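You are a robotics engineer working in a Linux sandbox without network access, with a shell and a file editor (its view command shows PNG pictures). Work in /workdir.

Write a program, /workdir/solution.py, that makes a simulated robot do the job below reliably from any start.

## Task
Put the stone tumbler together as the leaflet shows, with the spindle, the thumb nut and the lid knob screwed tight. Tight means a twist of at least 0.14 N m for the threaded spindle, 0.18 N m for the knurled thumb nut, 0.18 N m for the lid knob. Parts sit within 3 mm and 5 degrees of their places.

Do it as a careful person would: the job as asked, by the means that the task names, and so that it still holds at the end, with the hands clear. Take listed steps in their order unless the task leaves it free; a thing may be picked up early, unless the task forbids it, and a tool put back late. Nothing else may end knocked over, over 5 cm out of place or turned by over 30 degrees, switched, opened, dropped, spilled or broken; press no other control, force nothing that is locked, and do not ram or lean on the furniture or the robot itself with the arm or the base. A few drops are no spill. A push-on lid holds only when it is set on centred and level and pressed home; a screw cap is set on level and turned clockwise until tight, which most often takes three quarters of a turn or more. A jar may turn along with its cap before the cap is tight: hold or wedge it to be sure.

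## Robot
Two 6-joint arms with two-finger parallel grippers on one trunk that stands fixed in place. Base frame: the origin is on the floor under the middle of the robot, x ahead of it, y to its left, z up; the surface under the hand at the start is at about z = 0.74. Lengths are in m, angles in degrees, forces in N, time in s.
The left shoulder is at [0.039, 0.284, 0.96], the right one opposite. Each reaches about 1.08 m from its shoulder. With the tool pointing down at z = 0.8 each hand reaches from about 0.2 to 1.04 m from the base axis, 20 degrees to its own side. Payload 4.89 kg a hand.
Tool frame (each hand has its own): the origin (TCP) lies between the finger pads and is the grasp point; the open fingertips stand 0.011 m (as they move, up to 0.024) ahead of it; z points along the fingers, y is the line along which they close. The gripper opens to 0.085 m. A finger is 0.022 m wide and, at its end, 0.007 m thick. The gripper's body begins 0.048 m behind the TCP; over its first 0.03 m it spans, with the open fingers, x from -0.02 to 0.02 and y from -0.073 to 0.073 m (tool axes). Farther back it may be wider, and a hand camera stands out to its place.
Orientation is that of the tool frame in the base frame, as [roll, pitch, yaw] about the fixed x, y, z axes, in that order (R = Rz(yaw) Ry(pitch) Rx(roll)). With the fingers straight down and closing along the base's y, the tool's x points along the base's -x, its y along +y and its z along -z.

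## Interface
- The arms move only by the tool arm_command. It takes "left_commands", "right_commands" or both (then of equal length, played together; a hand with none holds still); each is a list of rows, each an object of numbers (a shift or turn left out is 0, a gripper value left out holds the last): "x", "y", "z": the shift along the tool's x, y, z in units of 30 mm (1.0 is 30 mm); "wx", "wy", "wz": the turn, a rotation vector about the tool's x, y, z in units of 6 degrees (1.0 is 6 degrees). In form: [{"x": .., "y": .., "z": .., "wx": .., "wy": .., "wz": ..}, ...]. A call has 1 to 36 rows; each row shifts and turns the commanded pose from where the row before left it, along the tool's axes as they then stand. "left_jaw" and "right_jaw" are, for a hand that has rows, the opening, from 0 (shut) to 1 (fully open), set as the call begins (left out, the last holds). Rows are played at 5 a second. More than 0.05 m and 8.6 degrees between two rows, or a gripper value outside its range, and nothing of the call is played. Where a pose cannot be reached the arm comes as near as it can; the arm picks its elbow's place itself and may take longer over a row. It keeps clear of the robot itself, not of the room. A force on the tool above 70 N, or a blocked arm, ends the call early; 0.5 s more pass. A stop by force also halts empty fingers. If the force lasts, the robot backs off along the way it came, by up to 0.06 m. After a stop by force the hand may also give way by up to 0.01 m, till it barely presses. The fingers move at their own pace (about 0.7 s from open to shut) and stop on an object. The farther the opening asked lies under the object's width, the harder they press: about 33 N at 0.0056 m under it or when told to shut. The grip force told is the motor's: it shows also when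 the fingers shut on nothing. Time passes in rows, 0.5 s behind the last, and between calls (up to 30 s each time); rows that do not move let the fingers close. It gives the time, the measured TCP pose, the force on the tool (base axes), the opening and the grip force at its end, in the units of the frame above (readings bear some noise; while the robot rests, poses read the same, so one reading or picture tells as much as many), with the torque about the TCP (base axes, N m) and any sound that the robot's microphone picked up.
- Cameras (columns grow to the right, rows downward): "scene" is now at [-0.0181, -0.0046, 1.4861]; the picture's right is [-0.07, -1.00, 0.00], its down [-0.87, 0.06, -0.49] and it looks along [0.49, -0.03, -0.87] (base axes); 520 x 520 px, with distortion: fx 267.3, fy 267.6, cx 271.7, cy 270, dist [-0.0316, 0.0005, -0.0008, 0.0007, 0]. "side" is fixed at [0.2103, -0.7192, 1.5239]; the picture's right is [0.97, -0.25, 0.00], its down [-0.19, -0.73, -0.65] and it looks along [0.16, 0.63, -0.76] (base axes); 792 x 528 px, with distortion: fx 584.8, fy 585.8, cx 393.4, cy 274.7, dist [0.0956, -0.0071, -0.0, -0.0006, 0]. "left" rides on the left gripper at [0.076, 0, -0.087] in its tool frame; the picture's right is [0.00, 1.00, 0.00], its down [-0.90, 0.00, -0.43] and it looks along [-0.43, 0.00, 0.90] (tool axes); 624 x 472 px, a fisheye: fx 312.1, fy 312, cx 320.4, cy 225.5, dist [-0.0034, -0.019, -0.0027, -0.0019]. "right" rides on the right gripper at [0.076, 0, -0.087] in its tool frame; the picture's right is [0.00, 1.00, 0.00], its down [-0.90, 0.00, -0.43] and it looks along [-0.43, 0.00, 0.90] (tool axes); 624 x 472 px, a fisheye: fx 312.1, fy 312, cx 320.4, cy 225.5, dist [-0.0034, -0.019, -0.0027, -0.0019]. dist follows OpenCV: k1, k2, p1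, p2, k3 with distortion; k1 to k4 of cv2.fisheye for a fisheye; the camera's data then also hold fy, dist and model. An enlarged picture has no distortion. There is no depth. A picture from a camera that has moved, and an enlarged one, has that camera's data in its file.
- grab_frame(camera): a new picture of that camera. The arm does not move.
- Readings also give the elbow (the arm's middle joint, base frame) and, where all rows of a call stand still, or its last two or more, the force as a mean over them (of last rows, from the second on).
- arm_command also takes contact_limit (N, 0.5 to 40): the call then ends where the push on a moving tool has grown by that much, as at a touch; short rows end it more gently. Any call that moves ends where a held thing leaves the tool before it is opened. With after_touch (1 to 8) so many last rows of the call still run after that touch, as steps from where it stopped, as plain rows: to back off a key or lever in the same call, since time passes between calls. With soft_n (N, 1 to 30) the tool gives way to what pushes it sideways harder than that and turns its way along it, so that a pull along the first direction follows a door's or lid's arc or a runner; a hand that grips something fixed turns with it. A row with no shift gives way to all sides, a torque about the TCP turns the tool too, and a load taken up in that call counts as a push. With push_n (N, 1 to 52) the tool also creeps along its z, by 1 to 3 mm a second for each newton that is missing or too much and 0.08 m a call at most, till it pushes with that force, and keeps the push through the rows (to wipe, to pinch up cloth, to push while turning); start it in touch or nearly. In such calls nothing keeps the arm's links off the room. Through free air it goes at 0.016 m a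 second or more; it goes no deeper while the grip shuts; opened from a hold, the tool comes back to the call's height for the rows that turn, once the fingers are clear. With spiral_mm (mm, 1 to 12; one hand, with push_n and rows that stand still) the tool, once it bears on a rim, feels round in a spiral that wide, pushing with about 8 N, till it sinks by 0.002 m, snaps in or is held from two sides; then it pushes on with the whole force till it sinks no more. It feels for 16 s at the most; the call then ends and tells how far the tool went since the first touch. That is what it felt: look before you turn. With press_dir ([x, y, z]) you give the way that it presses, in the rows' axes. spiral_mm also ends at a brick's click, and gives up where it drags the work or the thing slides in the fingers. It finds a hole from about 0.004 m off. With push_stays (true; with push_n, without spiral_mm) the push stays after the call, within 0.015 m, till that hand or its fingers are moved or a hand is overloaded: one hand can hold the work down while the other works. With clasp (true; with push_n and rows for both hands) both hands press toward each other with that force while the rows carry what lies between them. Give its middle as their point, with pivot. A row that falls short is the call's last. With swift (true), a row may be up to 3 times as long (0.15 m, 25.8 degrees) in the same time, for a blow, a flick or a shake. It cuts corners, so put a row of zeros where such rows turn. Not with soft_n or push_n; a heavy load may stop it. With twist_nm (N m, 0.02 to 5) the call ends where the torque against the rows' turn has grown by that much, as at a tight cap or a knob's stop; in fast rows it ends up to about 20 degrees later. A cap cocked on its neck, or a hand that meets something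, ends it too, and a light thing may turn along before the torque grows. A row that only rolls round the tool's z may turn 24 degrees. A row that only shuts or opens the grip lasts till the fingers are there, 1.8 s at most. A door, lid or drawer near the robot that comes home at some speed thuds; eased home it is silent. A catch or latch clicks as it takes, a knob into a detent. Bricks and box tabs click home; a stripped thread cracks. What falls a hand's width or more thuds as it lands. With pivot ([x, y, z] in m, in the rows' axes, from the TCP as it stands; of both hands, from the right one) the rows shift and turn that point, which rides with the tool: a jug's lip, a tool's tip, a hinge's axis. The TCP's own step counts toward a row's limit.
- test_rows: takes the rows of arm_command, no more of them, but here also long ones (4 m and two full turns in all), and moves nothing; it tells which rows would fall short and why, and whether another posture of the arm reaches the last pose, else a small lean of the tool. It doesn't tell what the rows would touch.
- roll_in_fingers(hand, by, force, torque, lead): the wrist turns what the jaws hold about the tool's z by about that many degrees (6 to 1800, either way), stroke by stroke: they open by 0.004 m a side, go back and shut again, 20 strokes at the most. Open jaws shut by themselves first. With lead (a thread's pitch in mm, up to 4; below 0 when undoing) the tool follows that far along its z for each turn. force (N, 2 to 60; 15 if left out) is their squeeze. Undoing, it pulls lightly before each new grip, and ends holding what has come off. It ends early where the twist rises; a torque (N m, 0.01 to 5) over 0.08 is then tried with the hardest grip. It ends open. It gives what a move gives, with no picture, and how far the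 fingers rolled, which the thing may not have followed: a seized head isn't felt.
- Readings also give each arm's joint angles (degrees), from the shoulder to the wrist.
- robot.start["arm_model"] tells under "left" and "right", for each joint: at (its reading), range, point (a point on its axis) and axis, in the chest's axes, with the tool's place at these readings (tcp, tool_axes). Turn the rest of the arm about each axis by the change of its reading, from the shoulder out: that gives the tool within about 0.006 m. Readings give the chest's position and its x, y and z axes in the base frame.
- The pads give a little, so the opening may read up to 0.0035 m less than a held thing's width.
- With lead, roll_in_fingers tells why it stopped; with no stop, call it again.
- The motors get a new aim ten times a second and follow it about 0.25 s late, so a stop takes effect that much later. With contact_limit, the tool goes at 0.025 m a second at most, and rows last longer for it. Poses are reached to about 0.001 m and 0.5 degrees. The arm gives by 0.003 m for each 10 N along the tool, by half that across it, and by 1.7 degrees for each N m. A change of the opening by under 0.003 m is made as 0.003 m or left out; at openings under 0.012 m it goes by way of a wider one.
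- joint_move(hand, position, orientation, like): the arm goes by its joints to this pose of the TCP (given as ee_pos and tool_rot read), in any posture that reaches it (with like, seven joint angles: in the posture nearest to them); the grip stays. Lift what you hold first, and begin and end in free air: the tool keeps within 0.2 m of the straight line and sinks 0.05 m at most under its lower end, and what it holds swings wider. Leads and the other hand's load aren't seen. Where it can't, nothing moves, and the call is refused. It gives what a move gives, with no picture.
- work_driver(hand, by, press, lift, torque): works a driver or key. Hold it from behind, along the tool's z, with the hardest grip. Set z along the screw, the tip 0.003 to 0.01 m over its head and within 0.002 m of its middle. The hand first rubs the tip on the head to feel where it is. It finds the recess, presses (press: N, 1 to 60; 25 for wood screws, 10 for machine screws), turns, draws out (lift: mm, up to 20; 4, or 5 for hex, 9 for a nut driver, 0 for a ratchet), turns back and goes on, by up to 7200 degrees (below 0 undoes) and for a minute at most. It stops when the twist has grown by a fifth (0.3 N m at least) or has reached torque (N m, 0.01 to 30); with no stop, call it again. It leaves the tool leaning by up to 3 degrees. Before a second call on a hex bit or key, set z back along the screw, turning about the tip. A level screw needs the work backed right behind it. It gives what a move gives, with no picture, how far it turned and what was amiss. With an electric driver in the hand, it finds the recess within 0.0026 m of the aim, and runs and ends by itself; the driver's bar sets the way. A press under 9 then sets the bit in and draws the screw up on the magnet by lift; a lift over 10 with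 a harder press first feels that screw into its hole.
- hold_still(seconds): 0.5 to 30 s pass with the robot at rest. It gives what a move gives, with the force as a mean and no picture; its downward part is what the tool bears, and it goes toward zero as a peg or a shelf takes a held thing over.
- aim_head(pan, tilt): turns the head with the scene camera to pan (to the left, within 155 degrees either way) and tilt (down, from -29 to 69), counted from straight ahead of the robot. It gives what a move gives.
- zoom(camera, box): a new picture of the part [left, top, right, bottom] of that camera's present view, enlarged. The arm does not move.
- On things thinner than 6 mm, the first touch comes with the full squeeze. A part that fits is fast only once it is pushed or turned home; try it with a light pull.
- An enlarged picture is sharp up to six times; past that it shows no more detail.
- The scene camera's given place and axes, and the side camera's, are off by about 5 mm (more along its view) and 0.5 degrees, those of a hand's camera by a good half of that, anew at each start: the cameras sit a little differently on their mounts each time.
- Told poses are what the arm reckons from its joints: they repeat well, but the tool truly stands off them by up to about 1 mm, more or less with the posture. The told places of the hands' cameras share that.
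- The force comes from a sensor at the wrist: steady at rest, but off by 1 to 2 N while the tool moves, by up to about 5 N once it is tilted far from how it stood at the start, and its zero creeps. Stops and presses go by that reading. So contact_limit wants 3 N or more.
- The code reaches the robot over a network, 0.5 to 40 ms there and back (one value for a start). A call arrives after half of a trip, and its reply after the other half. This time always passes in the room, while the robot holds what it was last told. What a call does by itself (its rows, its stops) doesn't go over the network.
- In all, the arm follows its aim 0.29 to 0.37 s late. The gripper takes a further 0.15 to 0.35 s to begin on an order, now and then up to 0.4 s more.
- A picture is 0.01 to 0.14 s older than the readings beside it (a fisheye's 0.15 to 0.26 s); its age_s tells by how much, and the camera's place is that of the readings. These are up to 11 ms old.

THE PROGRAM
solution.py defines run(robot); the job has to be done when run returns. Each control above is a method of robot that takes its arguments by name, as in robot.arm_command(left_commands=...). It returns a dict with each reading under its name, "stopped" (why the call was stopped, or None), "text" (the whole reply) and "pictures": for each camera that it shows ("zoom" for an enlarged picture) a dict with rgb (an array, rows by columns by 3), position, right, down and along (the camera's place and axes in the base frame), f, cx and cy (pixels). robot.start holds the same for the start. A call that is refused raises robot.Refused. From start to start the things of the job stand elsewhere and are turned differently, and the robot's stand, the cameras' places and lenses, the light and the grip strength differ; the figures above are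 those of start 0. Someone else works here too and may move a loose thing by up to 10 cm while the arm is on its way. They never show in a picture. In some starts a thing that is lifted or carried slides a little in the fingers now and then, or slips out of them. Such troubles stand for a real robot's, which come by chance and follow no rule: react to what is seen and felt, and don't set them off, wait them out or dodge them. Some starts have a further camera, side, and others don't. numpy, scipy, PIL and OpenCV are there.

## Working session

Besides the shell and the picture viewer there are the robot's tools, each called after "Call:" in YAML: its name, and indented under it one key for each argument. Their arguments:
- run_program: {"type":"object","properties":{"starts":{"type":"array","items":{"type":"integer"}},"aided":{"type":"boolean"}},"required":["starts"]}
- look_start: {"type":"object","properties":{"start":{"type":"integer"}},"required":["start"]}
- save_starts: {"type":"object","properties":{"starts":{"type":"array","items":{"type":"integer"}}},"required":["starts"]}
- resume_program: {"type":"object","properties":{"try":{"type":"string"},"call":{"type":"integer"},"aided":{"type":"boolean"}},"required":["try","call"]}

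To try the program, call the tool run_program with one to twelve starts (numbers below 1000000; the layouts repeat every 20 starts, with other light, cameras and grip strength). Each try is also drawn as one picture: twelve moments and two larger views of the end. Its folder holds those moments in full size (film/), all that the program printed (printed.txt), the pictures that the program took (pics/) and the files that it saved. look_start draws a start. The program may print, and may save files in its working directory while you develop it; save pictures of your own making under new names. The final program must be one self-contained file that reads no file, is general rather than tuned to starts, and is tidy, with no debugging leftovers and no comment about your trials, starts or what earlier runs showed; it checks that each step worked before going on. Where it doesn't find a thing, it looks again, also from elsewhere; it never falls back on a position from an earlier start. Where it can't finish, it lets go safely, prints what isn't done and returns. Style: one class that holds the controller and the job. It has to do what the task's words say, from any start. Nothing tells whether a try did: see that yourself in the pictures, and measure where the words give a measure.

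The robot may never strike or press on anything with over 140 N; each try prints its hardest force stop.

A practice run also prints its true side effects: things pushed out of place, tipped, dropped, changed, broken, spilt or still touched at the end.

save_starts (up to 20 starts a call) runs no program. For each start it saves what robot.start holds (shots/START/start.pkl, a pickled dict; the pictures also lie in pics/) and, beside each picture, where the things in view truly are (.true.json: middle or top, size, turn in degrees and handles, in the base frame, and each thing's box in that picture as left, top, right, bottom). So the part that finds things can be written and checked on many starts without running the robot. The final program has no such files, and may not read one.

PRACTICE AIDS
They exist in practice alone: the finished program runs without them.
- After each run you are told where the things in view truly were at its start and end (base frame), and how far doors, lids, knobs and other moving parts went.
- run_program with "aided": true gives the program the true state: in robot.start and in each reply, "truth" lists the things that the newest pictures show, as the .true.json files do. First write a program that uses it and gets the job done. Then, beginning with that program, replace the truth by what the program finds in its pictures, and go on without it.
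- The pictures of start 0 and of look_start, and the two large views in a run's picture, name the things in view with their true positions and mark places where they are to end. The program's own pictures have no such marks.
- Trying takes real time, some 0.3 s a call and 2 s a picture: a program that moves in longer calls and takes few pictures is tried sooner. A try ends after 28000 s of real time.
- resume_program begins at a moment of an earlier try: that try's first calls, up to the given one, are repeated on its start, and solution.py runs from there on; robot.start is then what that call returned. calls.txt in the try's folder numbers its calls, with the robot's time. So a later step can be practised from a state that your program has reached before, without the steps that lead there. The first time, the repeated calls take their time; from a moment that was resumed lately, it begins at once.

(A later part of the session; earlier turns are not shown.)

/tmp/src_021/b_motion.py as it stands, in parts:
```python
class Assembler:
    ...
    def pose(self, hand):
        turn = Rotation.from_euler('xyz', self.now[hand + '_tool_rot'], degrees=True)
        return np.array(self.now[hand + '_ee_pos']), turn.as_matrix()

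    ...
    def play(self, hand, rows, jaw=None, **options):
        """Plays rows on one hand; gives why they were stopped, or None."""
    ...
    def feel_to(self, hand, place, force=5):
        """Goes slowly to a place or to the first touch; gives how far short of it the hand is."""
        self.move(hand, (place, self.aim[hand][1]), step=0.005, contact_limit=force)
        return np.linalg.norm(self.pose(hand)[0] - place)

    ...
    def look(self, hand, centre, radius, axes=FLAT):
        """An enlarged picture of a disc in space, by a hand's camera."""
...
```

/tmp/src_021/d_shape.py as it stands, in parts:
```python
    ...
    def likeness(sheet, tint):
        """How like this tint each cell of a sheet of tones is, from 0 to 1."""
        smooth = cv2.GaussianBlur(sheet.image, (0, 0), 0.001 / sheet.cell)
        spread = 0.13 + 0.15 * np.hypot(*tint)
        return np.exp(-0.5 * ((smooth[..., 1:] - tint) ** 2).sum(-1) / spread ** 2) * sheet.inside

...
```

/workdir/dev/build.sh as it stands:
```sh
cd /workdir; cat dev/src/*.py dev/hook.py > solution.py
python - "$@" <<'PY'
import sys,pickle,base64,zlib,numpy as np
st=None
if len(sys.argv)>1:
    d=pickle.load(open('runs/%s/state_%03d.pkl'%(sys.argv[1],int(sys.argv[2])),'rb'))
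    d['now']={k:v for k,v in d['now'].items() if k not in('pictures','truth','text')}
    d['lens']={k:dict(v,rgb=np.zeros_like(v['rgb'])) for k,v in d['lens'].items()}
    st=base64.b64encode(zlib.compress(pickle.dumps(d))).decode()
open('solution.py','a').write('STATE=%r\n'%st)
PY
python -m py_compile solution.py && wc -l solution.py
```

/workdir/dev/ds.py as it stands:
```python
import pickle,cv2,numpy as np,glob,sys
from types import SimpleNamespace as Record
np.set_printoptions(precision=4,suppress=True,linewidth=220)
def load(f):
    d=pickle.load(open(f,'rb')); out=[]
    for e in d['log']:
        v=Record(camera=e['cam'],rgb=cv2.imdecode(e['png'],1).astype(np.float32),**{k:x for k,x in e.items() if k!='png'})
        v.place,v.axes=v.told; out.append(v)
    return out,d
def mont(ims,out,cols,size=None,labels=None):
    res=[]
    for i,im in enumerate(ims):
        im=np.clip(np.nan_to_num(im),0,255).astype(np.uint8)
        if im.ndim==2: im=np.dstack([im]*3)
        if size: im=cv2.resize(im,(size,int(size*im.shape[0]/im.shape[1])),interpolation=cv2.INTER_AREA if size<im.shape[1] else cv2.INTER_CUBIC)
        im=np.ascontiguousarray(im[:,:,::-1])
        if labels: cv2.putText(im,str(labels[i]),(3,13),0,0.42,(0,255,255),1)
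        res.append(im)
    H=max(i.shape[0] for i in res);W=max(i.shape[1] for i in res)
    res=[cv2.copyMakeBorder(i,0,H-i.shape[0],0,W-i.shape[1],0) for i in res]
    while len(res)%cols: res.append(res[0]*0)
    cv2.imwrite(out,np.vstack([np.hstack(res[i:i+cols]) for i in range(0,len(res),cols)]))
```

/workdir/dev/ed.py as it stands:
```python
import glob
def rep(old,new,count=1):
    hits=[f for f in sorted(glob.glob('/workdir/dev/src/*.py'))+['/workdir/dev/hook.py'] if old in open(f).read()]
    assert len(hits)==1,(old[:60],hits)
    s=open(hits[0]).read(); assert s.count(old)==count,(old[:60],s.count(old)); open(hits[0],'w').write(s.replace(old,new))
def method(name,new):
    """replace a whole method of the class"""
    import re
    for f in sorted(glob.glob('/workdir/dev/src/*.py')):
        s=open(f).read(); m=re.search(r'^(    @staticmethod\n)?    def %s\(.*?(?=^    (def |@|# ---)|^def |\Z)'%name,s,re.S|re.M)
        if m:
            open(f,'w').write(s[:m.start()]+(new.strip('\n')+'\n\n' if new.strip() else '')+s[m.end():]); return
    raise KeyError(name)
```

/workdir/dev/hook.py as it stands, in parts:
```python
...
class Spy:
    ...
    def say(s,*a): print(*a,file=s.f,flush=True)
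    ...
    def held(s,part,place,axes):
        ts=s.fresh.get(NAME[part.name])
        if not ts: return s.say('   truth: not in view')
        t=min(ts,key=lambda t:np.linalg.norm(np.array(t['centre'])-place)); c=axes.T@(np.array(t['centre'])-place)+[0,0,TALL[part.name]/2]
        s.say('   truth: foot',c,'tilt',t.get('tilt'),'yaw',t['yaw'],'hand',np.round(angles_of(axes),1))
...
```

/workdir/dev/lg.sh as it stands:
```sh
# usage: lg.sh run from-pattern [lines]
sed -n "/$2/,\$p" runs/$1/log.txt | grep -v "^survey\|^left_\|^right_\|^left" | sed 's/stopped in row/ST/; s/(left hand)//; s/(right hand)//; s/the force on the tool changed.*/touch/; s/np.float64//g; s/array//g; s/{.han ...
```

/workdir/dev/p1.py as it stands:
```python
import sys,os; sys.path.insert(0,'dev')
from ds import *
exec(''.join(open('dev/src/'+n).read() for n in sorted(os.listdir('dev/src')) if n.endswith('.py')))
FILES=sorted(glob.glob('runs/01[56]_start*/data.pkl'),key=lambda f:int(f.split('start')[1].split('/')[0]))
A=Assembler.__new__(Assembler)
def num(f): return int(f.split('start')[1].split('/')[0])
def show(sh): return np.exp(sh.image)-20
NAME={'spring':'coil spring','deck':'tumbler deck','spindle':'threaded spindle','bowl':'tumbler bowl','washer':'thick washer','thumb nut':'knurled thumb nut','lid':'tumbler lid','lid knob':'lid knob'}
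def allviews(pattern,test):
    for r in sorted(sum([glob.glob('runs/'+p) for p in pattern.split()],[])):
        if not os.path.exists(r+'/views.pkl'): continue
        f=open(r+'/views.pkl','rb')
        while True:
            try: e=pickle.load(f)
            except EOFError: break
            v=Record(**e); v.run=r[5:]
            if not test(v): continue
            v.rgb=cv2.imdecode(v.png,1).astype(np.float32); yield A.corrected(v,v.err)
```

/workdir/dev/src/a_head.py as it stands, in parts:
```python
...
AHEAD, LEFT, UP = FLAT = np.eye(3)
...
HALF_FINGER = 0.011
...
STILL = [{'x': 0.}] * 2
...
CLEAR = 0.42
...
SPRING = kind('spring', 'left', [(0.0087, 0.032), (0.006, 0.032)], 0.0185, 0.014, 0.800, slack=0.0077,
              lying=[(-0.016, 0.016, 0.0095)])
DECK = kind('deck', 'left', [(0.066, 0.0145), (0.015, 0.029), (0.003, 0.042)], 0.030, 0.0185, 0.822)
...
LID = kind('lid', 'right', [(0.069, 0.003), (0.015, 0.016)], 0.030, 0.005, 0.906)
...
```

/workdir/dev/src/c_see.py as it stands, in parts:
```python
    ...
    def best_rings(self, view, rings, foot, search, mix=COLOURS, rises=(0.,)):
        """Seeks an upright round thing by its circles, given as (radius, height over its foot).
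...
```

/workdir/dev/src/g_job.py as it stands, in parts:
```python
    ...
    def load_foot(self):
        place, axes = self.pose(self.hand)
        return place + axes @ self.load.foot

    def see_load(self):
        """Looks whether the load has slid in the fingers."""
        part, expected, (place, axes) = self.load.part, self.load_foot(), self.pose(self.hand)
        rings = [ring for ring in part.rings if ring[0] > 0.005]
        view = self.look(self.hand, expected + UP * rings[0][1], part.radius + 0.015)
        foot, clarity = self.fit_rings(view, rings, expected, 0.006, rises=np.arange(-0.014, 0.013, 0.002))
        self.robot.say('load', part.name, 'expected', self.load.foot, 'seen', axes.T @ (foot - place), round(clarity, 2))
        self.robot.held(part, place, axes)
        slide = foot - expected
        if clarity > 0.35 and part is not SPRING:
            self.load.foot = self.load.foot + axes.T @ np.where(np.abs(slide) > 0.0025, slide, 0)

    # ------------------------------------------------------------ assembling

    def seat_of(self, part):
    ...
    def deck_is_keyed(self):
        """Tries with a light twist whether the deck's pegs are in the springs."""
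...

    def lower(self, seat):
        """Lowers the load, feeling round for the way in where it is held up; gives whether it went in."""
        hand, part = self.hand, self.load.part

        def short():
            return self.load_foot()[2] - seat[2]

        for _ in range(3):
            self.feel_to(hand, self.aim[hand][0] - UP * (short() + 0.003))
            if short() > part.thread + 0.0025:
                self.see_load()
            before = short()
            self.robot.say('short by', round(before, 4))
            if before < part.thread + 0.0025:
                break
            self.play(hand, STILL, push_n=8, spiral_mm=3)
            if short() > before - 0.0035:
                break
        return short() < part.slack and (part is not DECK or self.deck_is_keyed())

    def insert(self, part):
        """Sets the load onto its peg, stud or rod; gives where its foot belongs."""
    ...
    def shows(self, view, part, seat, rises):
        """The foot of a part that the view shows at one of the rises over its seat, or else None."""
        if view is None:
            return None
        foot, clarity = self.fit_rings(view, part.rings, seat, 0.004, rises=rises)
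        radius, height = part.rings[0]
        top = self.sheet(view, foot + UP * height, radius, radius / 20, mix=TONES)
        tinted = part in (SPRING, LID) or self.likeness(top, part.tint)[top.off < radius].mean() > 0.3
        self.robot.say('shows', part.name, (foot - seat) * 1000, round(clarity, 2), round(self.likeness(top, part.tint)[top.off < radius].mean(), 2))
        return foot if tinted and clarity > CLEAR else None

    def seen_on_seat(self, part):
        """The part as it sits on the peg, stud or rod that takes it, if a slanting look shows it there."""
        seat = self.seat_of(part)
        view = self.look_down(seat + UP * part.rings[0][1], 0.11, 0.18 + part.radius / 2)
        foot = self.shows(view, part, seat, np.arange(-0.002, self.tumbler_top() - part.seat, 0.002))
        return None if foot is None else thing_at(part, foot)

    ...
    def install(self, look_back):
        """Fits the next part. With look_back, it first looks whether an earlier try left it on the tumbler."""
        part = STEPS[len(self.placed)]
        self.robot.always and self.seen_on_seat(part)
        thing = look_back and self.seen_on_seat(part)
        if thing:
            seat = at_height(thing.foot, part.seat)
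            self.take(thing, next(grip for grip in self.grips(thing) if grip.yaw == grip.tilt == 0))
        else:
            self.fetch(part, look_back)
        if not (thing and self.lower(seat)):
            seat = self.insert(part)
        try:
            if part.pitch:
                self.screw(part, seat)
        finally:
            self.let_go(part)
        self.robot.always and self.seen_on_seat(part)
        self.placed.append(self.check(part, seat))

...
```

```bash
cd /workdir; python - <<'E'
import sys; sys.path.insert(0,'dev')
from ed import *
method('see_load','''
    def see_load(self):
        """Looks whether a load that stands out past the fingers has slid along them."""
        part, expected = self.load.part, self.load_foot()
        rings = [ring for ring in part.rings if ring[0] > HALF_FINGER]
        if rings:
            view = self.look(self.hand, expected + UP * rings[0][1], part.radius + 0.015)
            foot, clarity = self.best_rings(view, rings, expected, 0.002, rises=np.arange(-0.014, 0.0125, 0.001))
            place, axes = self.pose(self.hand); self.robot.say('load', part.name, 'expected', self.load.foot, 'seen', axes.T @ (foot - place), round(clarity, 2))
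            self.robot.held(part, *self.pose(self.hand))
            slide = expected[2] - foot[2]
            if clarity > 0.35 and abs(slide) > 0.0025:
                self.load.foot[2] += slide
''')
method('lower','''
    def lower(self, seat):
        """Lowers the load, feeling round for the way in where it is held up; gives whether it went in."""
        hand, part, caught = self.hand, self.load.part, False

        def short():
            return self.load_foot()[2] - seat[2]

        for _ in range(3):
            self.feel_to(hand, self.aim[hand][0] - UP * (short() + 0.003))
            if short() > part.thread + 0.0025:
                self.see_load()
            before = short()
            self.robot.say('short by', round(before, 4))
            if before < part.thread + 0.0025:
                break
            caught = 'held from two sides' in str(self.play(hand, STILL, push_n=8, spiral_mm=3))
            if short() > before - 0.0035:
                break
        return (caught or short() < part.slack) and (part is not DECK or self.deck_is_keyed())
''')
rep("""        tinted = part in (SPRING, LID) or self.likeness(top, part.tint)[top.off < radius].mean() > 0.3
        self.robot.say('shows', part.name, (foot - seat) * 1000, round(clarity, 2), round(self.likeness(top, part.tint)[top.off < radius].mean(), 2))
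        return foot if tinted and clarity > CLEAR else None""","""        tinted = self.likeness(top, part.tint)[top.off < radius].mean()
        self.robot.say('shows', part.name, (foot - seat) * 1000, round(clarity, 2), round(tinted, 2))
        return foot if tinted > 0.25 and clarity > 0.48 else None""")
rep("        self.robot.always and self.seen_on_seat(part)\n        thing","        thing")
rep("        self.robot.always and self.seen_on_seat(part)\n","")
E
sh dev/build.sh; sh dev/lg.sh 022_start17 "=== install spring call" 62 150| tail -n +18
```

```text
1112 solution.py
shows spring [ 0.4192 -0.2832 2.3501] 0.92 0.85
=== install spring call 48 t 91.9
#50 t96 l n16 [0.3741 0.2183 1.1106] [ 0. -0. 0.] F [0.2, 0.0, -0.2] Mz -0.01 w 0.0853 
#53 t101 l n12 [0.3337 0.2947 0.8813] [ 0. -0. 0.] F [0.5, 0.2, 0.2] Mz 0.01 w 0.0853 
inspect spring (([0.2607, 0.292 , 0.749 ]), None) truth ([0.26, 0.292, 0.765], 0)
grip shift yaw -10 tilt 12 room 0.0122
#56 t103 l n6 [0.2626 0.2922 0.8766] [-10. 2. 12.] F [0.3, -0.3, 0.3] Mz 0.01 w 0.0344 
#57 t110 l n29 [0.2623 0.2923 0.7893] [-10. 2. 12.] F [-0.3, 0.4, 0.6] Mz 0.01 w 0.0344 {'cl': 5} 
#58 t111 l n2 [0.2623 0.2923 0.7893] [-10. 2. 12.] F [-0.2, 0.1, 0.5] Mz 0.01 w 0.0176 
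release [0.315 0.2157 0.7893] [ 0. 0. 12.] room 0.0177
#60 t115 l n13 [0.3149 0.2155 0.814 ] [-0. 0. 12.] F [-0.4, 0.5, 0.3] Mz 0.03 w 0.0176 
#61 t117 l n13 [0.3156 0.2154 0.7948] [-0. 0. 12.] F [0.1, 0.4, 0.8] Mz 0.02 w 0.0176 {'cl': 4} ST 8 : touch
#62 t118 l n2 [0.3156 0.2154 0.7948] [-0. 0. 12.] F [-0.3, 0.6, 0.6] Mz 0.03 w 0.0348 
#63 t120 l n6 [0.3153 0.2156 0.8279] [-0. 0. 12.] F [-0.3, 0.4, -0.2] Mz 0.02 w 0.0348 
#65 t124 l n14 [0.3744 0.2192 1.1113] [ 0. -0. 0.] F [0.5, 0.4, -0.3] Mz -0.02 w 0.0853 
#68 t129 l n11 [0.3639 0.1958 0.8812] [ 0. -0. 0.] F [0.2, 0.3, 0.1] Mz 0.03 w 0.0853 
inspect spring None truth ([0.288, 0.195, 0.758], 90)
#71 t131 l n8 [0.4852 0.114 0.8809] [0. 0. 0.] F [0.6, 0.3, 0.0] Mz 0.0 w 0.0853 
inspect spring (([0.4073, 0.1195, 0.749 ]), None) truth ([0.407, 0.12, 0.765], 0)
grip fit yaw 0 tilt 0 room 0.0122
#74 t133 l n5 [0.4075 0.1203 0.8765] [-0. 0. -0.] F [0.5, 0.1, -0.1] Mz 0.01 w 0.0348 
#75 t140 l n29 [0.4075 0.1199 0.7874] [-0. 0. -0.] F [0.3, 0.1, 0.8] Mz 0.02 w 0.0348 {'cl': 5} 
#76 t141 l n2 [0.4075 0.1199 0.7874] [-0. 0. -0.] F [0.1, 0.2, 0.6] Mz 0.02 w 0.0176 
#77 t144 l n12 [0.4991 0.0091 0.8924] [ 0. -0. 0.] F [-0.2, 0.3, -0.4] Mz 0.0 w 0.0176 
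sight spring [0.4231 0.0098 0.8 ] 0.81
#79 t146 l n6 [0.423 0.01 0.881] [ 0. -0. -0.] F [0.8, 0.3, 0.2] Mz 0.01 w 0.0176 
#80 t150 l n16 [0.4236 0.0098 0.8384] [ 0. -0. -0.] F [0.4, -0.4, 0.8] Mz 0.01 w 0.0176 {'cl': 5} ST 14 : touch
short by 0.0
#81 t151 l n2 [0.4236 0.0098 0.8384] [ 0. -0. -0.] F [0.3, -0.3, 0.6] Mz 0.0 w 0.0348 
#82 t153 l n6 [0.4233 0.01 0.8715] [ 0. -0. -0.] F [0.4, 0.4, -0.2] Mz -0.01 w 0.0348 
#84 t155 l n6 [0.4983 0.0093 0.8973] [-0. 0. -0.] F [0.0, 0.4, -0.4] Mz 0.0 w 0.0853 
shows spring [ 0.1359 -0.056 1.3874] 0.97 0.85
=== install spring call 85 t 154.9
#87 t159 l n15 [0.3734 0.218 1.1111] [ 0. -0. 0.] F [0.8, -0.2, -0.4] Mz 0.01 w 0.0853 
#90 t163 l n11 [0.3635 0.194 0.8808] [ 0. -0. 0.] F [0.3, 0.0, 0.1] Mz 0.01 w 0.0853 
inspect spring None truth ([0.288, 0.195, 0.758], 90)
#93 t166 l n7 [0.4886 0.1786 0.8814] [ 0. -0. -0.] F [-0.2, 0.2, -0.2] Mz -0.01 w 0.0853 
inspect spring (([0.4099, 0.1819, 0.749 ]), None) truth ([0.41, 0.182, 0.765], 0)
grip fit yaw -10 tilt 0 room 0.0164
#96 t168 l n5 [0.4102 0.1825 0.8769] [-10. -0. -0.] F [0.3, 0.2, 0.1] Mz 0.01 w 0.0352 
#97 t174 l n29 [0.4104 0.182 0.7876] [-10. -0. -0.] F [0.4, 0.0, -0.1] Mz 0.03 w 0.0352 {'cl': 5} 
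#98 t176 l n2 [0.4104 0.182 0.7877] [-10. -0. -0.] F [0.4, 0.1, -0.1] Mz 0.02 w 0.0188 
#99 t180 l n16 [ 0.4805 -0.0659 0.8923] [-0. -0. -0.] F [-0.1, 0.1, 0.0] Mz -0.01 w 0.0188 
sight spring [ 0.4057 -0.0641 0.8 ] 0.8
#101 t182 l n6 [ 0.4056 -0.0634 0.8815] [-0. -0. -0.] F [0.5, 0.0, 0.1] Mz 0.0 w 0.0188 
```

Call:
run_program:
  starts: [8,17,37,40,41,42,43,45,46,49,50,51]
  aided: true

```text
start 8: the program ran to its end; ended at 1541 s after 669 calls; force stops 0; side effects: none; picture: runs/023_start8/film.png
truly, at the start (base frame, m): tumbler base middle [0.586, -0.074, 0.775], turned -95.0 degrees; coil spring middle [0.478, 0.168, 0.765], turned -119.0 degrees; coil spring middle [0.5, 0.119, 0.765], turned 4.0 degrees; coil spring middle [0.396, 0.184, 0.765], turned 125.0 degrees; coil spring middle [0.356, 0.132, 0.756], turned -107.0 degrees; tumbler deck middle [0.601, 0.246, 0.771], turned 102.0 degrees; tumbler bowl middle [0.444, -0.28, 0.783], turned 88.0 degrees; thick washer middle [0.404, -0.401, 0.753], turned 88.0 degrees; tumbler lid middle [0.593, -0.366, 0.757], turned 88.0 degrees; threaded spindle middle [0.457, 0.257, 0.758], turned 65.0 degrees; knurled thumb nut middle [0.468, -0.403, 0.755], turned 88.0 degrees; lid knob middle [0.59, -0.255, 0.759], turned 151.0 degrees; bowl board middle [0.519, -0.323, 0.746], turned -92.0 degrees; deck board middle [0.52, 0.171, 0.746], turned -90.0 degrees
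truly, at the end (base frame, m): tumbler base middle [0.586, -0.074, 0.775], turned -95.0 degrees; coil spring middle [0.552, -0.032, 0.816], turned -112.0 degrees; coil spring middle [0.628, -0.039, 0.816], turned 11.0 degrees; coil spring middle [0.545, -0.108, 0.816], turned 125.0 degrees; coil spring middle [0.621, -0.115, 0.816], turned -140.0 degrees; tumbler deck middle [0.587, -0.073, 0.844], turned 85.0 degrees; tumbler bowl middle [0.586, -0.073, 0.871], turned 88.0 degrees; thick washer middle [0.586, -0.073, 0.887], turned 88.0 degrees; tumbler lid middle [0.587, -0.072, 0.914], turned 78.0 degrees; threaded spindle middle [0.587, -0.073, 0.894], turned 66.0 degrees; knurled thumb nut middle [0.587, -0.073, 0.898], turned 135.0 degrees; lid knob middle [0.58, -0.265, 0.759], turned -117.0 degrees; bowl board middle [0.519, -0.323, 0.746], turned -92.0 degrees; deck board middle [0.52, 0.171, 0.746], turned -90.0 degrees
Trouble: the spring left the fingers.
Trouble: the lid knob left the fingers.
Trouble: the lid knob would not go into its place.
Trouble: the lid knob would not go into its place.
Trouble: the lid knob would not go into its place.
Trouble: the fingers did not close on the lid knob.
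Trouble: the lid knob would not go into its place.
Trouble: the lid knob would not go into its place.
Trouble: the lid knob would not go into its place.
Not done: lid knob.
placed 10 t 1541.2

start 17: the program ran to its end; ended at 1244 s after 569 calls; force stops 0; side effects: none; picture: runs/023_start17/film.png
truly, at the start (base frame, m): tumbler base middle [0.451, -0.036, 0.775], turned 167.0 degrees; coil spring middle [0.283, 0.172, 0.765], turned -137.0 degrees; coil spring middle [0.26, 0.292, 0.765], turned 51.0 degrees; coil spring middle [0.407, 0.12, 0.765], turned 22.0 degrees; coil spring middle [0.41, 0.182, 0.765], turned -6.0 degrees; tumbler deck middle [0.503, 0.254, 0.771], turned 176.0 degrees; tumbler bowl middle [0.337, -0.23, 0.783], turned 90.0 degrees; thick washer middle [0.312, -0.366, 0.753], turned -110.0 degrees; tumbler lid middle [0.488, -0.311, 0.757], turned 90.0 degrees; threaded spindle middle [0.35, 0.241, 0.758], turned -142.0 degrees; knurled thumb nut middle [0.364, -0.353, 0.755], turned 90.0 degrees; lid knob middle [0.541, -0.209, 0.759], turned 7.0 degrees; tumbler leaflet middle [0.693, -0.014, 0.873], turned -91.0 degrees; deck board middle [0.403, 0.219, 0.746], turned -88.0 degrees; bowl board middle [0.413, -0.271, 0.746], turned -90.0 degrees
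truly, at the end (base frame, m): tumbler base middle [0.451, -0.036, 0.775], turned 167.0 degrees; coil spring middle [0.497, -0.008, 0.816], turned -138.0 degrees; coil spring middle [0.479, -0.082, 0.816], turned -155.0 degrees; coil spring middle [0.423, 0.01, 0.816], turned 20.0 degrees; coil spring middle [0.405, -0.064, 0.816], turned -3.0 degrees; tumbler deck middle [0.451, -0.036, 0.844], turned 166.0 degrees; tumbler bowl middle [0.451, -0.035, 0.871], turned 88.0 degrees; thick washer middle [0.451, -0.036, 0.887], turned -121.0 degrees; tumbler lid middle [0.451, -0.035, 0.914], turned 88.0 degrees; threaded spindle middle [0.451, -0.036, 0.894], turned 14.0 degrees; knurled thumb nut middle [0.451, -0.036, 0.898], turned 137.0 degrees; lid knob middle [0.451, -0.036, 0.932], turned -17.0 degrees; deck board middle [0.403, 0.218, 0.746], turned -88.0 degrees; bowl board middle [0.413, -0.271, 0.746], turned -90.0 degrees
The tumbler is put together.
placed 11 t 1243.7

start 37: the program ran to its end; ended at 1045 s after 472 calls; force stops 0; side effects: none; picture: runs/023_start37/film.png
truly, at the start (base frame, m): tumbler base middle [0.451, -0.036, 0.775], turned 167.0 degrees; coil spring middle [0.283, 0.172, 0.765], turned -137.0 degrees; coil spring middle [0.26, 0.292, 0.765], turned 51.0 degrees; coil spring middle [0.407, 0.12, 0.765], turned 22.0 degrees; coil spring middle [0.41, 0.182, 0.765], turned -6.0 degrees; tumbler deck middle [0.503, 0.254, 0.771], turned 176.0 degrees; tumbler bowl middle [0.337, -0.23, 0.783], turned 90.0 degrees; thick washer middle [0.312, -0.366, 0.753], turned -110.0 degrees; tumbler lid middle [0.488, -0.311, 0.757], turned 90.0 degrees; threaded spindle middle [0.35, 0.241, 0.758], turned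 -142.0 degrees; knurled thumb nut middle [0.364, -0.353, 0.755], turned 90.0 degrees; lid knob middle [0.541, -0.209, 0.759], turned 7.0 degrees; tumbler leaflet middle [0.693, -0.014, 0.873], turned -91.0 degrees; deck board middle [0.403, 0.219, 0.746], turned -88.0 degrees; bowl board middle [0.413, -0.271, 0.746], turned -90.0 degrees
truly, at the end (base frame, m): tumbler base middle [0.451, -0.036, 0.775], turned 167.0 degrees; coil spring middle [0.423, 0.01, 0.816], turned -136.0 degrees; coil spring middle [0.479, -0.082, 0.816], turned 69.0 degrees; coil spring middle [0.405, -0.064, 0.816], turned 22.0 degrees; coil spring middle [0.497, -0.008, 0.816], turned -8.0 degrees; tumbler deck middle [0.451, -0.036, 0.844], turned 166.0 degrees; tumbler bowl middle [0.451, -0.036, 0.871], turned 89.0 degrees; thick washer middle [0.451, -0.037, 0.887], turned -120.0 degrees; tumbler lid middle [0.451, -0.037, 0.914], turned 89.0 degrees; threaded spindle middle [0.451, -0.036, 0.894], turned 11.0 degrees; knurled thumb nut middle [0.451, -0.036, 0.898], turned 147.0 degrees; lid knob middle [0.451, -0.036, 0.932], turned -12.0 degrees; deck board middle [0.403, 0.219, 0.746], turned -88.0 degrees; bowl board middle [0.413, -0.271, 0.746], turned -90.0 degrees
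The tumbler is put together.
placed 11 t 1045.3

start 40: the program ran to its end; ended at 1025 s after 470 calls; force stops 0; side effects: none; picture: runs/023_start40/film.png
truly, at the start (base frame, m): tumbler base middle [0.392, -0.04, 0.775], turned -79.0 degrees; coil spring middle [0.418, 0.295, 0.765], turned -31.0 degrees; coil spring middle [0.288, 0.137, 0.765], turned 10.0 degrees; coil spring middle [0.355, 0.167, 0.765], turned 19.0 degrees; coil spring middle [0.395, 0.211, 0.765], turned 131.0 degrees; tumbler deck middle [0.49, 0.207, 0.771], turned -84.0 degrees; tumbler bowl middle [0.354, -0.249, 0.783], turned 92.0 degrees; thick washer middle [0.258, -0.408, 0.744], turned -31.0 degrees; tumbler lid middle [0.509, -0.323, 0.757], turned 92.0 degrees; threaded spindle middle [0.278, 0.223, 0.758], turned -141.0 degrees; knurled thumb nut middle [0.387, -0.37, 0.755], turned 92.0 degrees; lid knob middle [0.51, -0.202, 0.759], turned 70.0 degrees; bowl board middle [0.431, -0.286, 0.746], turned -88.0 degrees; tumbler leaflet middle [0.722, 0.017, 0.873], turned -89.0 degrees; deck board middle [0.42, 0.219, 0.746], turned -84.0 degrees
truly, at the end (base frame, m): tumbler base middle [0.392, -0.04, 0.775], turned -79.0 degrees; coil spring middle [0.347, -0.009, 0.816], turned -12.0 degrees; coil spring middle [0.422, 0.005, 0.816], turned 13.0 degrees; coil spring middle [0.436, -0.07, 0.816], turned 23.0 degrees; coil spring middle [0.361, -0.084, 0.816], turned 128.0 degrees; tumbler deck middle [0.392, -0.04, 0.844], turned -80.0 degrees; tumbler bowl middle [0.391, -0.039, 0.871], turned 92.0 degrees; thick washer middle [0.392, -0.04, 0.887], turned -30.0 degrees; tumbler lid middle [0.393, -0.04, 0.914], turned 92.0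 degrees; threaded spindle middle [0.392, -0.04, 0.894], turned 46.0 degrees; knurled thumb nut middle [0.392, -0.04, 0.898], turned 147.0 degrees; lid knob middle [0.392, -0.04, 0.932], turned 86.0 degrees; deck board middle [0.42, 0.219, 0.746], turned -84.0 degrees; bowl board middle [0.431, -0.286, 0.746], turned -88.0 degrees
The tumbler is put together.
placed 11 t 1025.4

start 41: the program ran to its end; ended at 1074 s after 482 calls; force stops 0; side effects: none; picture: runs/023_start41/film.png
truly, at the start (base frame, m): tumbler base middle [0.402, 0.019, 0.775], turned -92.0 degrees; coil spring middle [0.288, 0.087, 0.749], turned -1.0 degrees; coil spring middle [0.319, 0.158, 0.765], turned -55.0 degrees; coil spring middle [0.318, 0.279, 0.765], turned 87.0 degrees; coil spring middle [0.347, 0.224, 0.765], turned 16.0 degrees; tumbler deck middle [0.493, 0.232, 0.771], turned -86.0 degrees; tumbler bowl middle [0.358, -0.176, 0.783], turned 88.0 degrees; thick washer middle [0.318, -0.296, 0.753], turned 88.0 degrees; tumbler lid middle [0.508, -0.261, 0.757], turned 88.0 degrees; threaded spindle middle [0.388, 0.252, 0.758], turned 167.0 degrees; knurled thumb nut middle [0.256, -0.355, 0.746], turned 97.0 degrees; lid knob middle [0.509, -0.131, 0.759], turned -163.0 degrees; tumbler leaflet middle [0.719, 0.058, 0.873], turned -89.0 degrees; deck board middle [0.424, 0.247, 0.746], turned -86.0 degrees; bowl board middle [0.433, -0.218, 0.746], turned -92.0 degrees
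truly, at the end (base frame, m): tumbler base middle [0.402, 0.019, 0.775], turned -92.0 degrees; coil spring middle [0.366, 0.058, 0.816], turned 172.0 degrees; coil spring middle [0.442, 0.055, 0.816], turned -58.0 degrees; coil spring middle [0.438, -0.021, 0.816], turned 89.0 degrees; coil spring middle [0.362, -0.017, 0.816], turned 20.0 degrees; tumbler deck middle [0.402, 0.019, 0.844], turned -93.0 degrees; tumbler bowl middle [0.401, 0.019, 0.871], turned 85.0 degrees; thick washer middle [0.401, 0.019, 0.887], turned 85.0 degrees; tumbler lid middle [0.401, 0.019, 0.914], turned 88.0 degrees; threaded spindle middle [0.402, 0.019, 0.894], turned -117.0 degrees; knurled thumb nut middle [0.402, 0.019, 0.898], turned 89.0 degrees; lid knob middle [0.402, 0.019, 0.932], turned 88.0 degrees; bowl board middle [0.433, -0.218, 0.746], turned -92.0 degrees; deck board middle [0.424, 0.247, 0.746], turned -86.0 degrees
The tumbler is put together.
placed 11 t 1073.9

start 42: the program ran to its end; ended at 1154 s after 498 calls; force stops 0; side effects: none; picture: runs/023_start42/film.png
truly, at the start (base frame, m): tumbler base middle [0.53, -0.039, 0.775], turned 8.0 degrees; coil spring middle [0.513, 0.275, 0.765], turned -18.0 degrees; coil spring middle [0.309, 0.069, 0.756], turned 162.0 degrees; coil spring middle [0.296, 0.173, 0.749], turned 102.0 degrees; coil spring middle [0.431, 0.234, 0.765], turned -9.0 degrees; tumbler deck middle [0.552, 0.163, 0.771], turned -91.0 degrees; tumbler bowl middle [0.407, -0.247, 0.783], turned 91.0 degrees; thick washer middle [0.396, -0.351, 0.753], turned -5.0 degrees; tumbler lid middle [0.56, -0.325, 0.757], turned 91.0 degrees; threaded spindle middle [0.385, 0.288, 0.758], turned 56.0 degrees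; knurled thumb nut middle [0.459, -0.365, 0.755], turned 163.0 degrees; lid knob middle [0.552, -0.198, 0.759], turned -30.0 degrees; tumbler leaflet middle [0.763, -0.038, 0.873], turned -89.0 degrees; bowl board middle [0.483, -0.286, 0.746], turned -89.0 degrees; deck board middle [0.485, 0.184, 0.746], turned -91.0 degrees
truly, at the end (base frame, m): tumbler base middle [0.472, -0.067, 0.775], turned 10.0 degrees; coil spring middle [0.516, -0.097, 0.816], turned -28.0 degrees; coil spring middle [0.441, -0.111, 0.816], turned 148.0 degrees; coil spring middle [0.503, -0.023, 0.816], turned 21.0 degrees; coil spring middle [0.428, -0.036, 0.816], turned -24.0 degrees; tumbler deck middle [0.472, -0.067, 0.844], turned -81.0 degrees; tumbler bowl middle [0.471, -0.067, 0.871], turned 90.0 degrees; thick washer middle [0.472, -0.067, 0.887], turned -7.0 degrees; tumbler lid middle [0.472, -0.067, 0.914], turned 90.0 degrees; threaded spindle middle [0.472, -0.067, 0.894], turned -136.0 degrees; knurled thumb nut middle [0.472, -0.067, 0.898], turned 130.0 degrees; lid knob middle [0.472, -0.067, 0.932], turned -141.0 degrees; deck board middle [0.485, 0.184, 0.746], turned -91.0 degrees; bowl board middle [0.483, -0.286, 0.746], turned -89.0 degrees
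Trouble: the base was not seen clearly.
The tumbler is put together.
placed 11 t 1154.0

start 43: the program ran to its end; ended at 987 s after 448 calls; force stops 0; side effects: none; picture: runs/023_start43/film.png
truly, at the start (base frame, m): tumbler base middle [0.564, -0.041, 0.775], turned -94.0 degrees; coil spring middle [0.543, 0.302, 0.756], turned -58.0 degrees; coil spring middle [0.564, 0.115, 0.765], turned 39.0 degrees; coil spring middle [0.576, 0.197, 0.765], turned 86.0 degrees; coil spring middle [0.499, 0.266, 0.765], turned 21.0 degrees; tumbler deck middle [0.694, 0.231, 0.771], turned -10.0 degrees; tumbler bowl middle [0.561, -0.235, 0.783], turned 91.0 degrees; thick washer middle [0.544, -0.375, 0.753], turned 46.0 degrees; tumbler lid middle [0.715, -0.312, 0.757], turned 91.0 degrees; threaded spindle middle [0.483, 0.207, 0.758], turned 149.0 degrees; knurled thumb nut middle [0.604, -0.354, 0.755], turned -45.0 degrees; lid knob middle [0.702, -0.191, 0.759], turned -140.0 degrees; bowl board middle [0.638, -0.273, 0.746], turned -89.0 degrees; deck board middle [0.612, 0.176, 0.746], turned -91.0 degrees
truly, at the end (base frame, m): tumbler base middle [0.564, -0.041, 0.775], turned -94.0 degrees; coil spring middle [0.605, -0.007, 0.816], turned -72.0 degrees; coil spring middle [0.529, 0.0, 0.816], turned 51.0 degrees; coil spring middle [0.523, -0.075, 0.816], turned 82.0 degrees; coil spring middle [0.598, -0.082, 0.816], turned -32.0 degrees; tumbler deck middle [0.564, -0.041, 0.844], turned -6.0 degrees; tumbler bowl middle [0.564, -0.041, 0.871], turned 96.0 degrees; thick washer middle [0.564, -0.041, 0.887], turned 141.0 degrees; tumbler lid middle [0.565, -0.041, 0.914], turned 91.0 degrees; threaded spindle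 middle [0.564, -0.041, 0.894], turned -113.0 degrees; knurled thumb nut middle [0.564, -0.041, 0.898], turned -52.0 degrees; lid knob middle [0.564, -0.041, 0.932], turned -99.0 degrees; deck board middle [0.618, 0.176, 0.746], turned -91.0 degrees; bowl board middle [0.638, -0.273, 0.746], turned -89.0 degrees
The tumbler is put together.
placed 11 t 987.3

start 45: the program ran to its end; ended at 1084 s after 491 calls; force stops 0; side effects: none; picture: runs/023_start45/film.png
truly, at the start (base frame, m): tumbler base middle [0.42, -0.082, 0.775], turned 84.0 degrees; coil spring middle [0.341, 0.21, 0.765], turned -135.0 degrees; coil spring middle [0.393, 0.105, 0.765], turned 164.0 degrees; coil spring middle [0.258, 0.087, 0.756], turned -143.0 degrees; coil spring middle [0.376, 0.046, 0.765], turned 58.0 degrees; tumbler deck middle [0.491, 0.117, 0.771], turned -89.0 degrees; tumbler bowl middle [0.347, -0.281, 0.783], turned 88.0 degrees; thick washer middle [0.317, -0.425, 0.753], turned 31.0 degrees; tumbler lid middle [0.495, -0.368, 0.757], turned 88.0 degrees; threaded spindle middle [0.471, 0.222, 0.758], turned 85.0 degrees; knurled thumb nut middle [0.369, -0.405, 0.755], turned 88.0 degrees; lid knob middle [0.524, -0.247, 0.759], turned 88.0 degrees; bowl board middle [0.421, -0.325, 0.746], turned -92.0 degrees; tumbler leaflet middle [0.722, -0.121, 0.873], turned -95.0 degrees; deck board middle [0.423, 0.137, 0.746], turned -89.0 degrees
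truly, at the end (base frame, m): tumbler base middle [0.42, -0.082, 0.775], turned 84.0 degrees; coil spring middle [0.377, -0.115, 0.816], turned -134.0 degrees; coil spring middle [0.453, -0.124, 0.816], turned 155.0 degrees; coil spring middle [0.386, -0.039, 0.816], turned -145.0 degrees; coil spring middle [0.462, -0.048, 0.816], turned 116.0 degrees; tumbler deck middle [0.42, -0.082, 0.844], turned -97.0 degrees; tumbler bowl middle [0.419, -0.081, 0.871], turned 88.0 degrees; thick washer middle [0.419, -0.081, 0.887], turned 47.0 degrees; tumbler lid middle [0.42, -0.081, 0.914], turned 87.0 degrees; threaded spindle middle [0.42, -0.082, 0.894], turned 55.0 degrees; knurled thumb nut middle [0.42, -0.082, 0.898], turned 31.0 degrees; lid knob middle [0.42, -0.082, 0.932], turned 4.0 degrees; bowl board middle [0.421, -0.325, 0.746], turned -92.0 degrees; deck board middle [0.423, 0.137, 0.746], turned -89.0 degrees
Trouble: the fingers did not close on the bowl.
The tumbler is put together.
placed 11 t 1084.2

start 46: the program ran to its end; ended at 1184 s after 532 calls; force stops 0; side effects: none; picture: runs/023_start46/film.png
truly, at the start (base frame, m): tumbler base middle [0.492, 0.02, 0.775], turned -95.0 degrees; coil spring middle [0.433, 0.367, 0.756], turned 157.0 degrees; coil spring middle [0.257, 0.185, 0.756], turned 130.0 degrees; coil spring middle [0.391, 0.23, 0.765], turned -91.0 degrees; coil spring middle [0.317, 0.305, 0.765], turned -43.0 degrees; tumbler deck middle [0.493, 0.22, 0.771], turned -90.0 degrees; tumbler bowl middle [0.334, -0.18, 0.783], turned 92.0 degrees; thick washer middle [0.301, -0.289, 0.753], turned 71.0 degrees; tumbler lid middle [0.488, -0.256, 0.757], turned 92.0 degrees; threaded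 spindle middle [0.375, 0.301, 0.758], turned 75.0 degrees; knurled thumb nut middle [0.436, -0.127, 0.755], turned -50.0 degrees; lid knob middle [0.487, -0.13, 0.759], turned 2.0 degrees; tumbler leaflet middle [0.709, 0.023, 0.873], turned -94.0 degrees; bowl board middle [0.411, -0.218, 0.746], turned -88.0 degrees
truly, at the end (base frame, m): tumbler base middle [0.492, 0.02, 0.775], turned -95.0 degrees; coil spring middle [0.534, 0.054, 0.816], turned 155.0 degrees; coil spring middle [0.451, -0.014, 0.816], turned 128.0 degrees; coil spring middle [0.458, 0.061, 0.816], turned -96.0 degrees; coil spring middle [0.526, -0.022, 0.816], turned -44.0 degrees; tumbler deck middle [0.492, 0.019, 0.844], turned -96.0 degrees; tumbler bowl middle [0.492, 0.02, 0.871], turned 91.0 degrees; thick washer middle [0.492, 0.019, 0.887], turned 68.0 degrees; tumbler lid middle [0.491, 0.019, 0.914], turned 92.0 degrees; threaded spindle middle [0.492, 0.019, 0.894], turned 27.0 degrees; knurled thumb nut middle [0.492, 0.019, 0.898], turned -14.0 degrees; lid knob middle [0.492, 0.019, 0.932], turned -98.0 degrees; bowl board middle [0.411, -0.218, 0.746], turned -88.0 degrees; deck board middle [0.425, 0.24, 0.746], turned -90.0 degrees
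The tumbler is put together.
placed 11 t 1183.9

start 49: the program ran to its end; ended at 991 s after 445 calls; force stops 0; side effects: none; picture: runs/023_start49/film.png
truly, at the start (base frame, m): tumbler base middle [0.548, 0.021, 0.775], turned 4.0 degrees; coil spring middle [0.432, 0.268, 0.765], turned -162.0 degrees; coil spring middle [0.395, 0.259, 0.765], turned 134.0 degrees; coil spring middle [0.393, 0.17, 0.765], turned 124.0 degrees; coil spring middle [0.344, 0.299, 0.765], turned 96.0 degrees; tumbler deck middle [0.538, 0.239, 0.771], turned -86.0 degrees; tumbler bowl middle [0.385, -0.2, 0.783], turned 94.0 degrees; thick washer middle [0.398, -0.3, 0.753], turned 122.0 degrees; tumbler lid middle [0.542, -0.268, 0.757], turned 94.0 degrees; threaded spindle middle [0.416, 0.216, 0.758], turned -29.0 degrees; knurled thumb nut middle [0.503, -0.144, 0.755], turned -72.0 degrees; lid knob middle [0.557, -0.145, 0.759], turned 94.0 degrees; bowl board middle [0.464, -0.234, 0.746], turned -86.0 degrees; tumbler leaflet middle [0.775, 0.064, 0.873], turned -92.0 degrees; deck board middle [0.469, 0.254, 0.746], turned -86.0 degrees
truly, at the end (base frame, m): tumbler base middle [0.548, 0.021, 0.775], turned 4.0 degrees; coil spring middle [0.507, 0.057, 0.816], turned -176.0 degrees; coil spring middle [0.588, -0.014, 0.816], turned 94.0 degrees; coil spring middle [0.583, 0.062, 0.816], turned -167.0 degrees; coil spring middle [0.512, -0.019, 0.816], turned 94.0 degrees; tumbler deck middle [0.547, 0.021, 0.844], turned -87.0 degrees; tumbler bowl middle [0.548, 0.022, 0.871], turned 94.0 degrees; thick washer middle [0.548, 0.021, 0.887], turned 121.0 degrees; tumbler lid middle [0.548, 0.021, 0.914], turned 94.0 degrees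; threaded spindle middle [0.547, 0.021, 0.894], turned -135.0 degrees; knurled thumb nut middle [0.547, 0.021, 0.898], turned -36.0 degrees; lid knob middle [0.547, 0.021, 0.932], turned 111.0 degrees; bowl board middle [0.464, -0.234, 0.746], turned -86.0 degrees; deck board middle [0.469, 0.254, 0.746], turned -87.0 degrees
The tumbler is put together.
placed 11 t 991.4

start 50: the program ran to its end; ended at 1039 s after 473 calls; force stops 0; side effects: none; picture: runs/023_start50/film.png
truly, at the start (base frame, m): tumbler base middle [0.476, 0.026, 0.775], turned -87.0 degrees; coil spring middle [0.364, 0.274, 0.765], turned -109.0 degrees; coil spring middle [0.407, 0.268, 0.765], turned 55.0 degrees; coil spring middle [0.405, 0.321, 0.765], turned -158.0 degrees; coil spring middle [0.463, 0.348, 0.765], turned -58.0 degrees; tumbler deck middle [0.545, 0.224, 0.771], turned -95.0 degrees; tumbler bowl middle [0.391, -0.179, 0.783], turned 90.0 degrees; thick washer middle [0.354, -0.301, 0.753], turned 90.0 degrees; tumbler lid middle [0.542, -0.26, 0.757], turned 90.0 degrees; threaded spindle middle [0.41, 0.181, 0.758], turned -101.0 degrees; knurled thumb nut middle [0.522, -0.146, 0.755], turned -97.0 degrees; lid knob middle [0.567, -0.139, 0.759], turned 90.0 degrees; bowl board middle [0.467, -0.22, 0.746], turned -90.0 degrees; tumbler leaflet middle [0.776, -0.025, 0.873], turned -90.0 degrees; deck board middle [0.479, 0.25, 0.746], turned -95.0 degrees
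truly, at the end (base frame, m): tumbler base middle [0.476, 0.026, 0.775], turned -87.0 degrees; coil spring middle [0.512, 0.066, 0.816], turned -88.0 degrees; coil spring middle [0.44, -0.014, 0.816], turned 24.0 degrees; coil spring middle [0.436, 0.062, 0.816], turned -155.0 degrees; coil spring middle [0.516, -0.01, 0.816], turned -66.0 degrees; tumbler deck middle [0.476, 0.026, 0.844], turned -88.0 degrees; tumbler bowl middle [0.476, 0.025, 0.871], turned 89.0 degrees; thick washer middle [0.476, 0.026, 0.887], turned 91.0 degrees; tumbler lid middle [0.477, 0.027, 0.914], turned 89.0 degrees; threaded spindle middle [0.476, 0.026, 0.894], turned -151.0 degrees; knurled thumb nut middle [0.476, 0.026, 0.898], turned -108.0 degrees; lid knob middle [0.476, 0.026, 0.932], turned 119.0 degrees; bowl board middle [0.467, -0.22, 0.746], turned -90.0 degrees; deck board middle [0.479, 0.25, 0.746], turned -95.0 degrees
Trouble: the fingers did not close on the spring.
The tumbler is put together.
placed 11 t 1039.4

start 51: the program ran to its end; ended at 1065 s after 499 calls; force stops 0; side effects: none; picture: runs/023_start51/film.png
truly, at the start (base frame, m): tumbler base middle [0.385, -0.038, 0.775], turned 6.0 degrees; coil spring middle [0.404, 0.207, 0.765], turned 29.0 degrees; coil spring middle [0.351, 0.223, 0.765], turned -164.0 degrees; coil spring middle [0.26, 0.232, 0.756], turned 35.0 degrees; coil spring middle [0.394, 0.125, 0.765], turned 45.0 degrees; tumbler deck middle [0.521, 0.284, 0.771], turned 95.0 degrees; tumbler bowl middle [0.348, -0.229, 0.783], turned 90.0 degrees; thick washer middle [0.308, -0.339, 0.753], turned -143.0 degrees; tumbler lid middle [0.499, -0.31, 0.757], turned 90.0 degrees; threaded spindle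 middle [0.333, 0.15, 0.758], turned -61.0 degrees; knurled thumb nut middle [0.381, -0.411, 0.746], turned 46.0 degrees; lid knob middle [0.524, -0.188, 0.759], turned 90.0 degrees; deck board middle [0.434, 0.215, 0.746], turned -88.0 degrees; bowl board middle [0.423, -0.27, 0.746], turned -90.0 degrees; tumbler leaflet middle [0.713, -0.008, 0.873], turned -88.0 degrees
truly, at the end (base frame, m): tumbler base middle [0.385, -0.038, 0.775], turned 6.0 degrees; coil spring middle [0.344, -0.003, 0.816], turned 28.0 degrees; coil spring middle [0.35, -0.079, 0.816], turned -152.0 degrees; coil spring middle [0.426, -0.072, 0.816], turned 20.0 degrees; coil spring middle [0.419, 0.004, 0.816], turned 44.0 degrees; tumbler deck middle [0.385, -0.037, 0.844], turned 95.0 degrees; tumbler bowl middle [0.385, -0.038, 0.871], turned 90.0 degrees; thick washer middle [0.384, -0.037, 0.887], turned -144.0 degrees; tumbler lid middle [0.384, -0.037, 0.914], turned 90.0 degrees; threaded spindle middle [0.385, -0.037, 0.894], turned -157.0 degrees; knurled thumb nut middle [0.385, -0.037, 0.898], turned 127.0 degrees; lid knob middle [0.385, -0.037, 0.932], turned 125.0 degrees; deck board middle [0.434, 0.215, 0.746], turned -88.0 degrees; bowl board middle [0.423, -0.27, 0.746], turned -90.0 degrees
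Trouble: the fingers did not close on the spring.
The tumbler is put together.
placed 11 t 1065.2
```

```bash
cd /workdir; sh dev/lg.sh 023_start8 "=== install lid knob" 32 160; echo; head -30 runs/023_start42/log.txt | cut -c1-200 | grep -v "^#"; cat > /tmp/t13.py <<'E'
exec(open('dev/p1.py').read())
V=[];L=[]
for v in allviews('023_start8', lambda v: v.done==10 and v.tag in('inspect','see_load')):
    V.append(v.rgb);L.append('%s %d'%(v.tag,v.n))
mont(V[:8],'my/v.png',4,300,L[:8])
E
python /tmp/t13.py
```

```text
=== install lid knob call 435 t 991.9
#437 t996 r n14 [ 0.4908 -0.321 1.1149] [-0. -0. 0.] F [0.4, -0.2, -0.1] Mz 0.0 w 0.0853 
#440 t1000 r n15 [ 0.6662 -0.2538 0.8811] [-0. -0. 0.] F [0.0, -0.4, 1.0] Mz 0.0 w 0.0853 
inspect lid knob (([ 0.5899, -0.2554, 0.749 ]), None) truth ([0.59, -0.255, 0.759], 0)
grip fit yaw 0 tilt 0 room 0.0177
#443 t1004 r n16 [ 0.5898 -0.2556 0.812 ] [ 0. -0. 0.] F [0.6, 0.3, 0.1] Mz 0.0 w 0.0473 
#444 t1007 r n13 [ 0.5896 -0.2556 0.7776] [ 0. -0. 0.] F [0.2, -0.8, 1.1] Mz 0.01 w 0.0473 {'cl': 5} 
#445 t1009 r n2 [ 0.5896 -0.2556 0.7777] [ 0. -0. 0.] F [-0.1, -0.3, 1.4] Mz 0.01 w 0.0309 
#446 t1011 r n18 [ 0.5897 -0.2558 0.9513] [ 0. -0. -0.] F [0.5, 0.3, -0.3] Mz -0.01 w 0.0 ST 7 : the held thing left the tool; the commanded pose is now the 
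TROUBLE the lid knob left the fingers
=== install lid knob call 446 t 1011.2
#448 t1014 r n12 [ 0.6086 -0.0706 1.0426] [ 0. -0. -0.] F [-0.1, -0.8, 0.5] Mz -0.01 w 0.0847 
shows lid knob [ -2.1431 0.8842 -11.3422] 0.42 0.0
#451 t1017 r n11 [ 0.5591 -0.0729 1.2738] [ 0. -0. -0.] F [0.5, 0.3, -0.6] Mz -0.02 w 0.0847 
#454 t1021 r n14 [ 0.491 -0.3212 1.1136] [ 0. -0. -0.] F [0.5, 0.5, 0.5] Mz 0.0 w 0.0847 
#457 t1026 r n15 [ 0.672 -0.2901 0.8822] [ 0. -0. -0.] F [0.8, -0.2, 1.1] Mz 0.0 w 0.0847 
inspect lid knob (([ 0.5944, -0.2927, 0.749 ]), None) truth ([0.595, -0.293, 0.759], 180)
grip fit yaw 0 tilt 0 room 0.0445
#460 t1030 r n16 [ 0.5941 -0.2918 0.8116] [ 0. 0. -0.] F [-0.1, 0.5, 0.9] Mz 0.02 w 0.0469 
#461 t1033 r n13 [ 0.5943 -0.2928 0.7775] [ 0. 0. -0.] F [-0.4, -0.1, 0.9] Mz 0.0 w 0.0469 {'cl': 5} 
#462 t1035 r n2 [ 0.5943 -0.2927 0.7776] [ 0. 0. -0.] F [-0.4, 0.3, 1.1] Mz 0.01 w 0.032 
#463 t1040 r n19 [ 0.6641 -0.0707 0.9848] [0. 0. 0.] F [-0.6, 0.0, 0.8] Mz 0.0 w 0.032 
sight lid knob [ 0.585 -0.0723 0.906 ] 0.98
sight lid knob [ 0.5856 -0.0732 0.853 ] 0.65
load lid knob expected [-0.0001 -0. 0.0286] seen [-0.0001 0. 0.0256] 0.76
 truth: foot [ 0.0001 -0.0004 0.0283] tilt 180 yaw -134.0 hand [0. 0.2 0. ]
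#466 t1042 r n6 [ 0.5858 -0.0735 0.9703] [-0. -0. 0.] F [-0.1, 0.3, 0.8] Mz 0.01 w 0.032 
#467 t1043 r n10 [ 0.5859 -0.0734 0.9637] [-0. -0. 0.] F [0.5, -0.1, 1.4] Mz 0.0 w 0.032 {'cl': 5} ST 5 : touch
load lid knob expected [-0.0001 -0. 0.0256] seen [-0.0001 -0. 0.0246] 0.79
 truth: foot [-0.0001 0.0004 0.0282] tilt 180 yaw -134.0 hand [-0.3 -0.1 0.1]
short by 0.0161
#469 t1061 r n2 [ 0.5893 -0.0728 0.9635] [-1. 0. 0.] F [-1.0, 2.9, 7.5] Mz -0.02 w 0.032 {'push_n': 8, 'spiral_mm': 3} 

calib False [0. 0. 0. 0. 0. 0.] [ 0.5315 -0.039   0.8   ] 9.0 truth [([0.472, -0.067, 0.775], 11.0)]
TROUBLE the base was not seen clearly
calib True [-1.4  -0.52  2.76  0.29 -0.03  0.16] [ 0.4718 -0.0674  0.8   ] 10.39 truth [([0.472, -0.067, 0.775], 11.0)]
calib True [ 4.5   2.37 -4.8   0.21 -0.07  0.91] [ 0.4716 -0.0673  0.8   ] 9.63 truth [([0.472, -0.067, 0.775], 11.0)]
=== install spring call 41 t 83.8
survey [('deck', [0.551, 0.161]), ('spindle', [0.37, 0.263]), ('spring', [0.294, 0.172]), ('spring', [0.517, 0.276]), ('spring', [0.308, 0.067]), ('spring', [0.432, 0.235])]
inspect spring (array([0.2958, 0.1736, 0.74  ]), np.float64(12.0)) truth ([0.296, 0.173, 0.749], 90)
```

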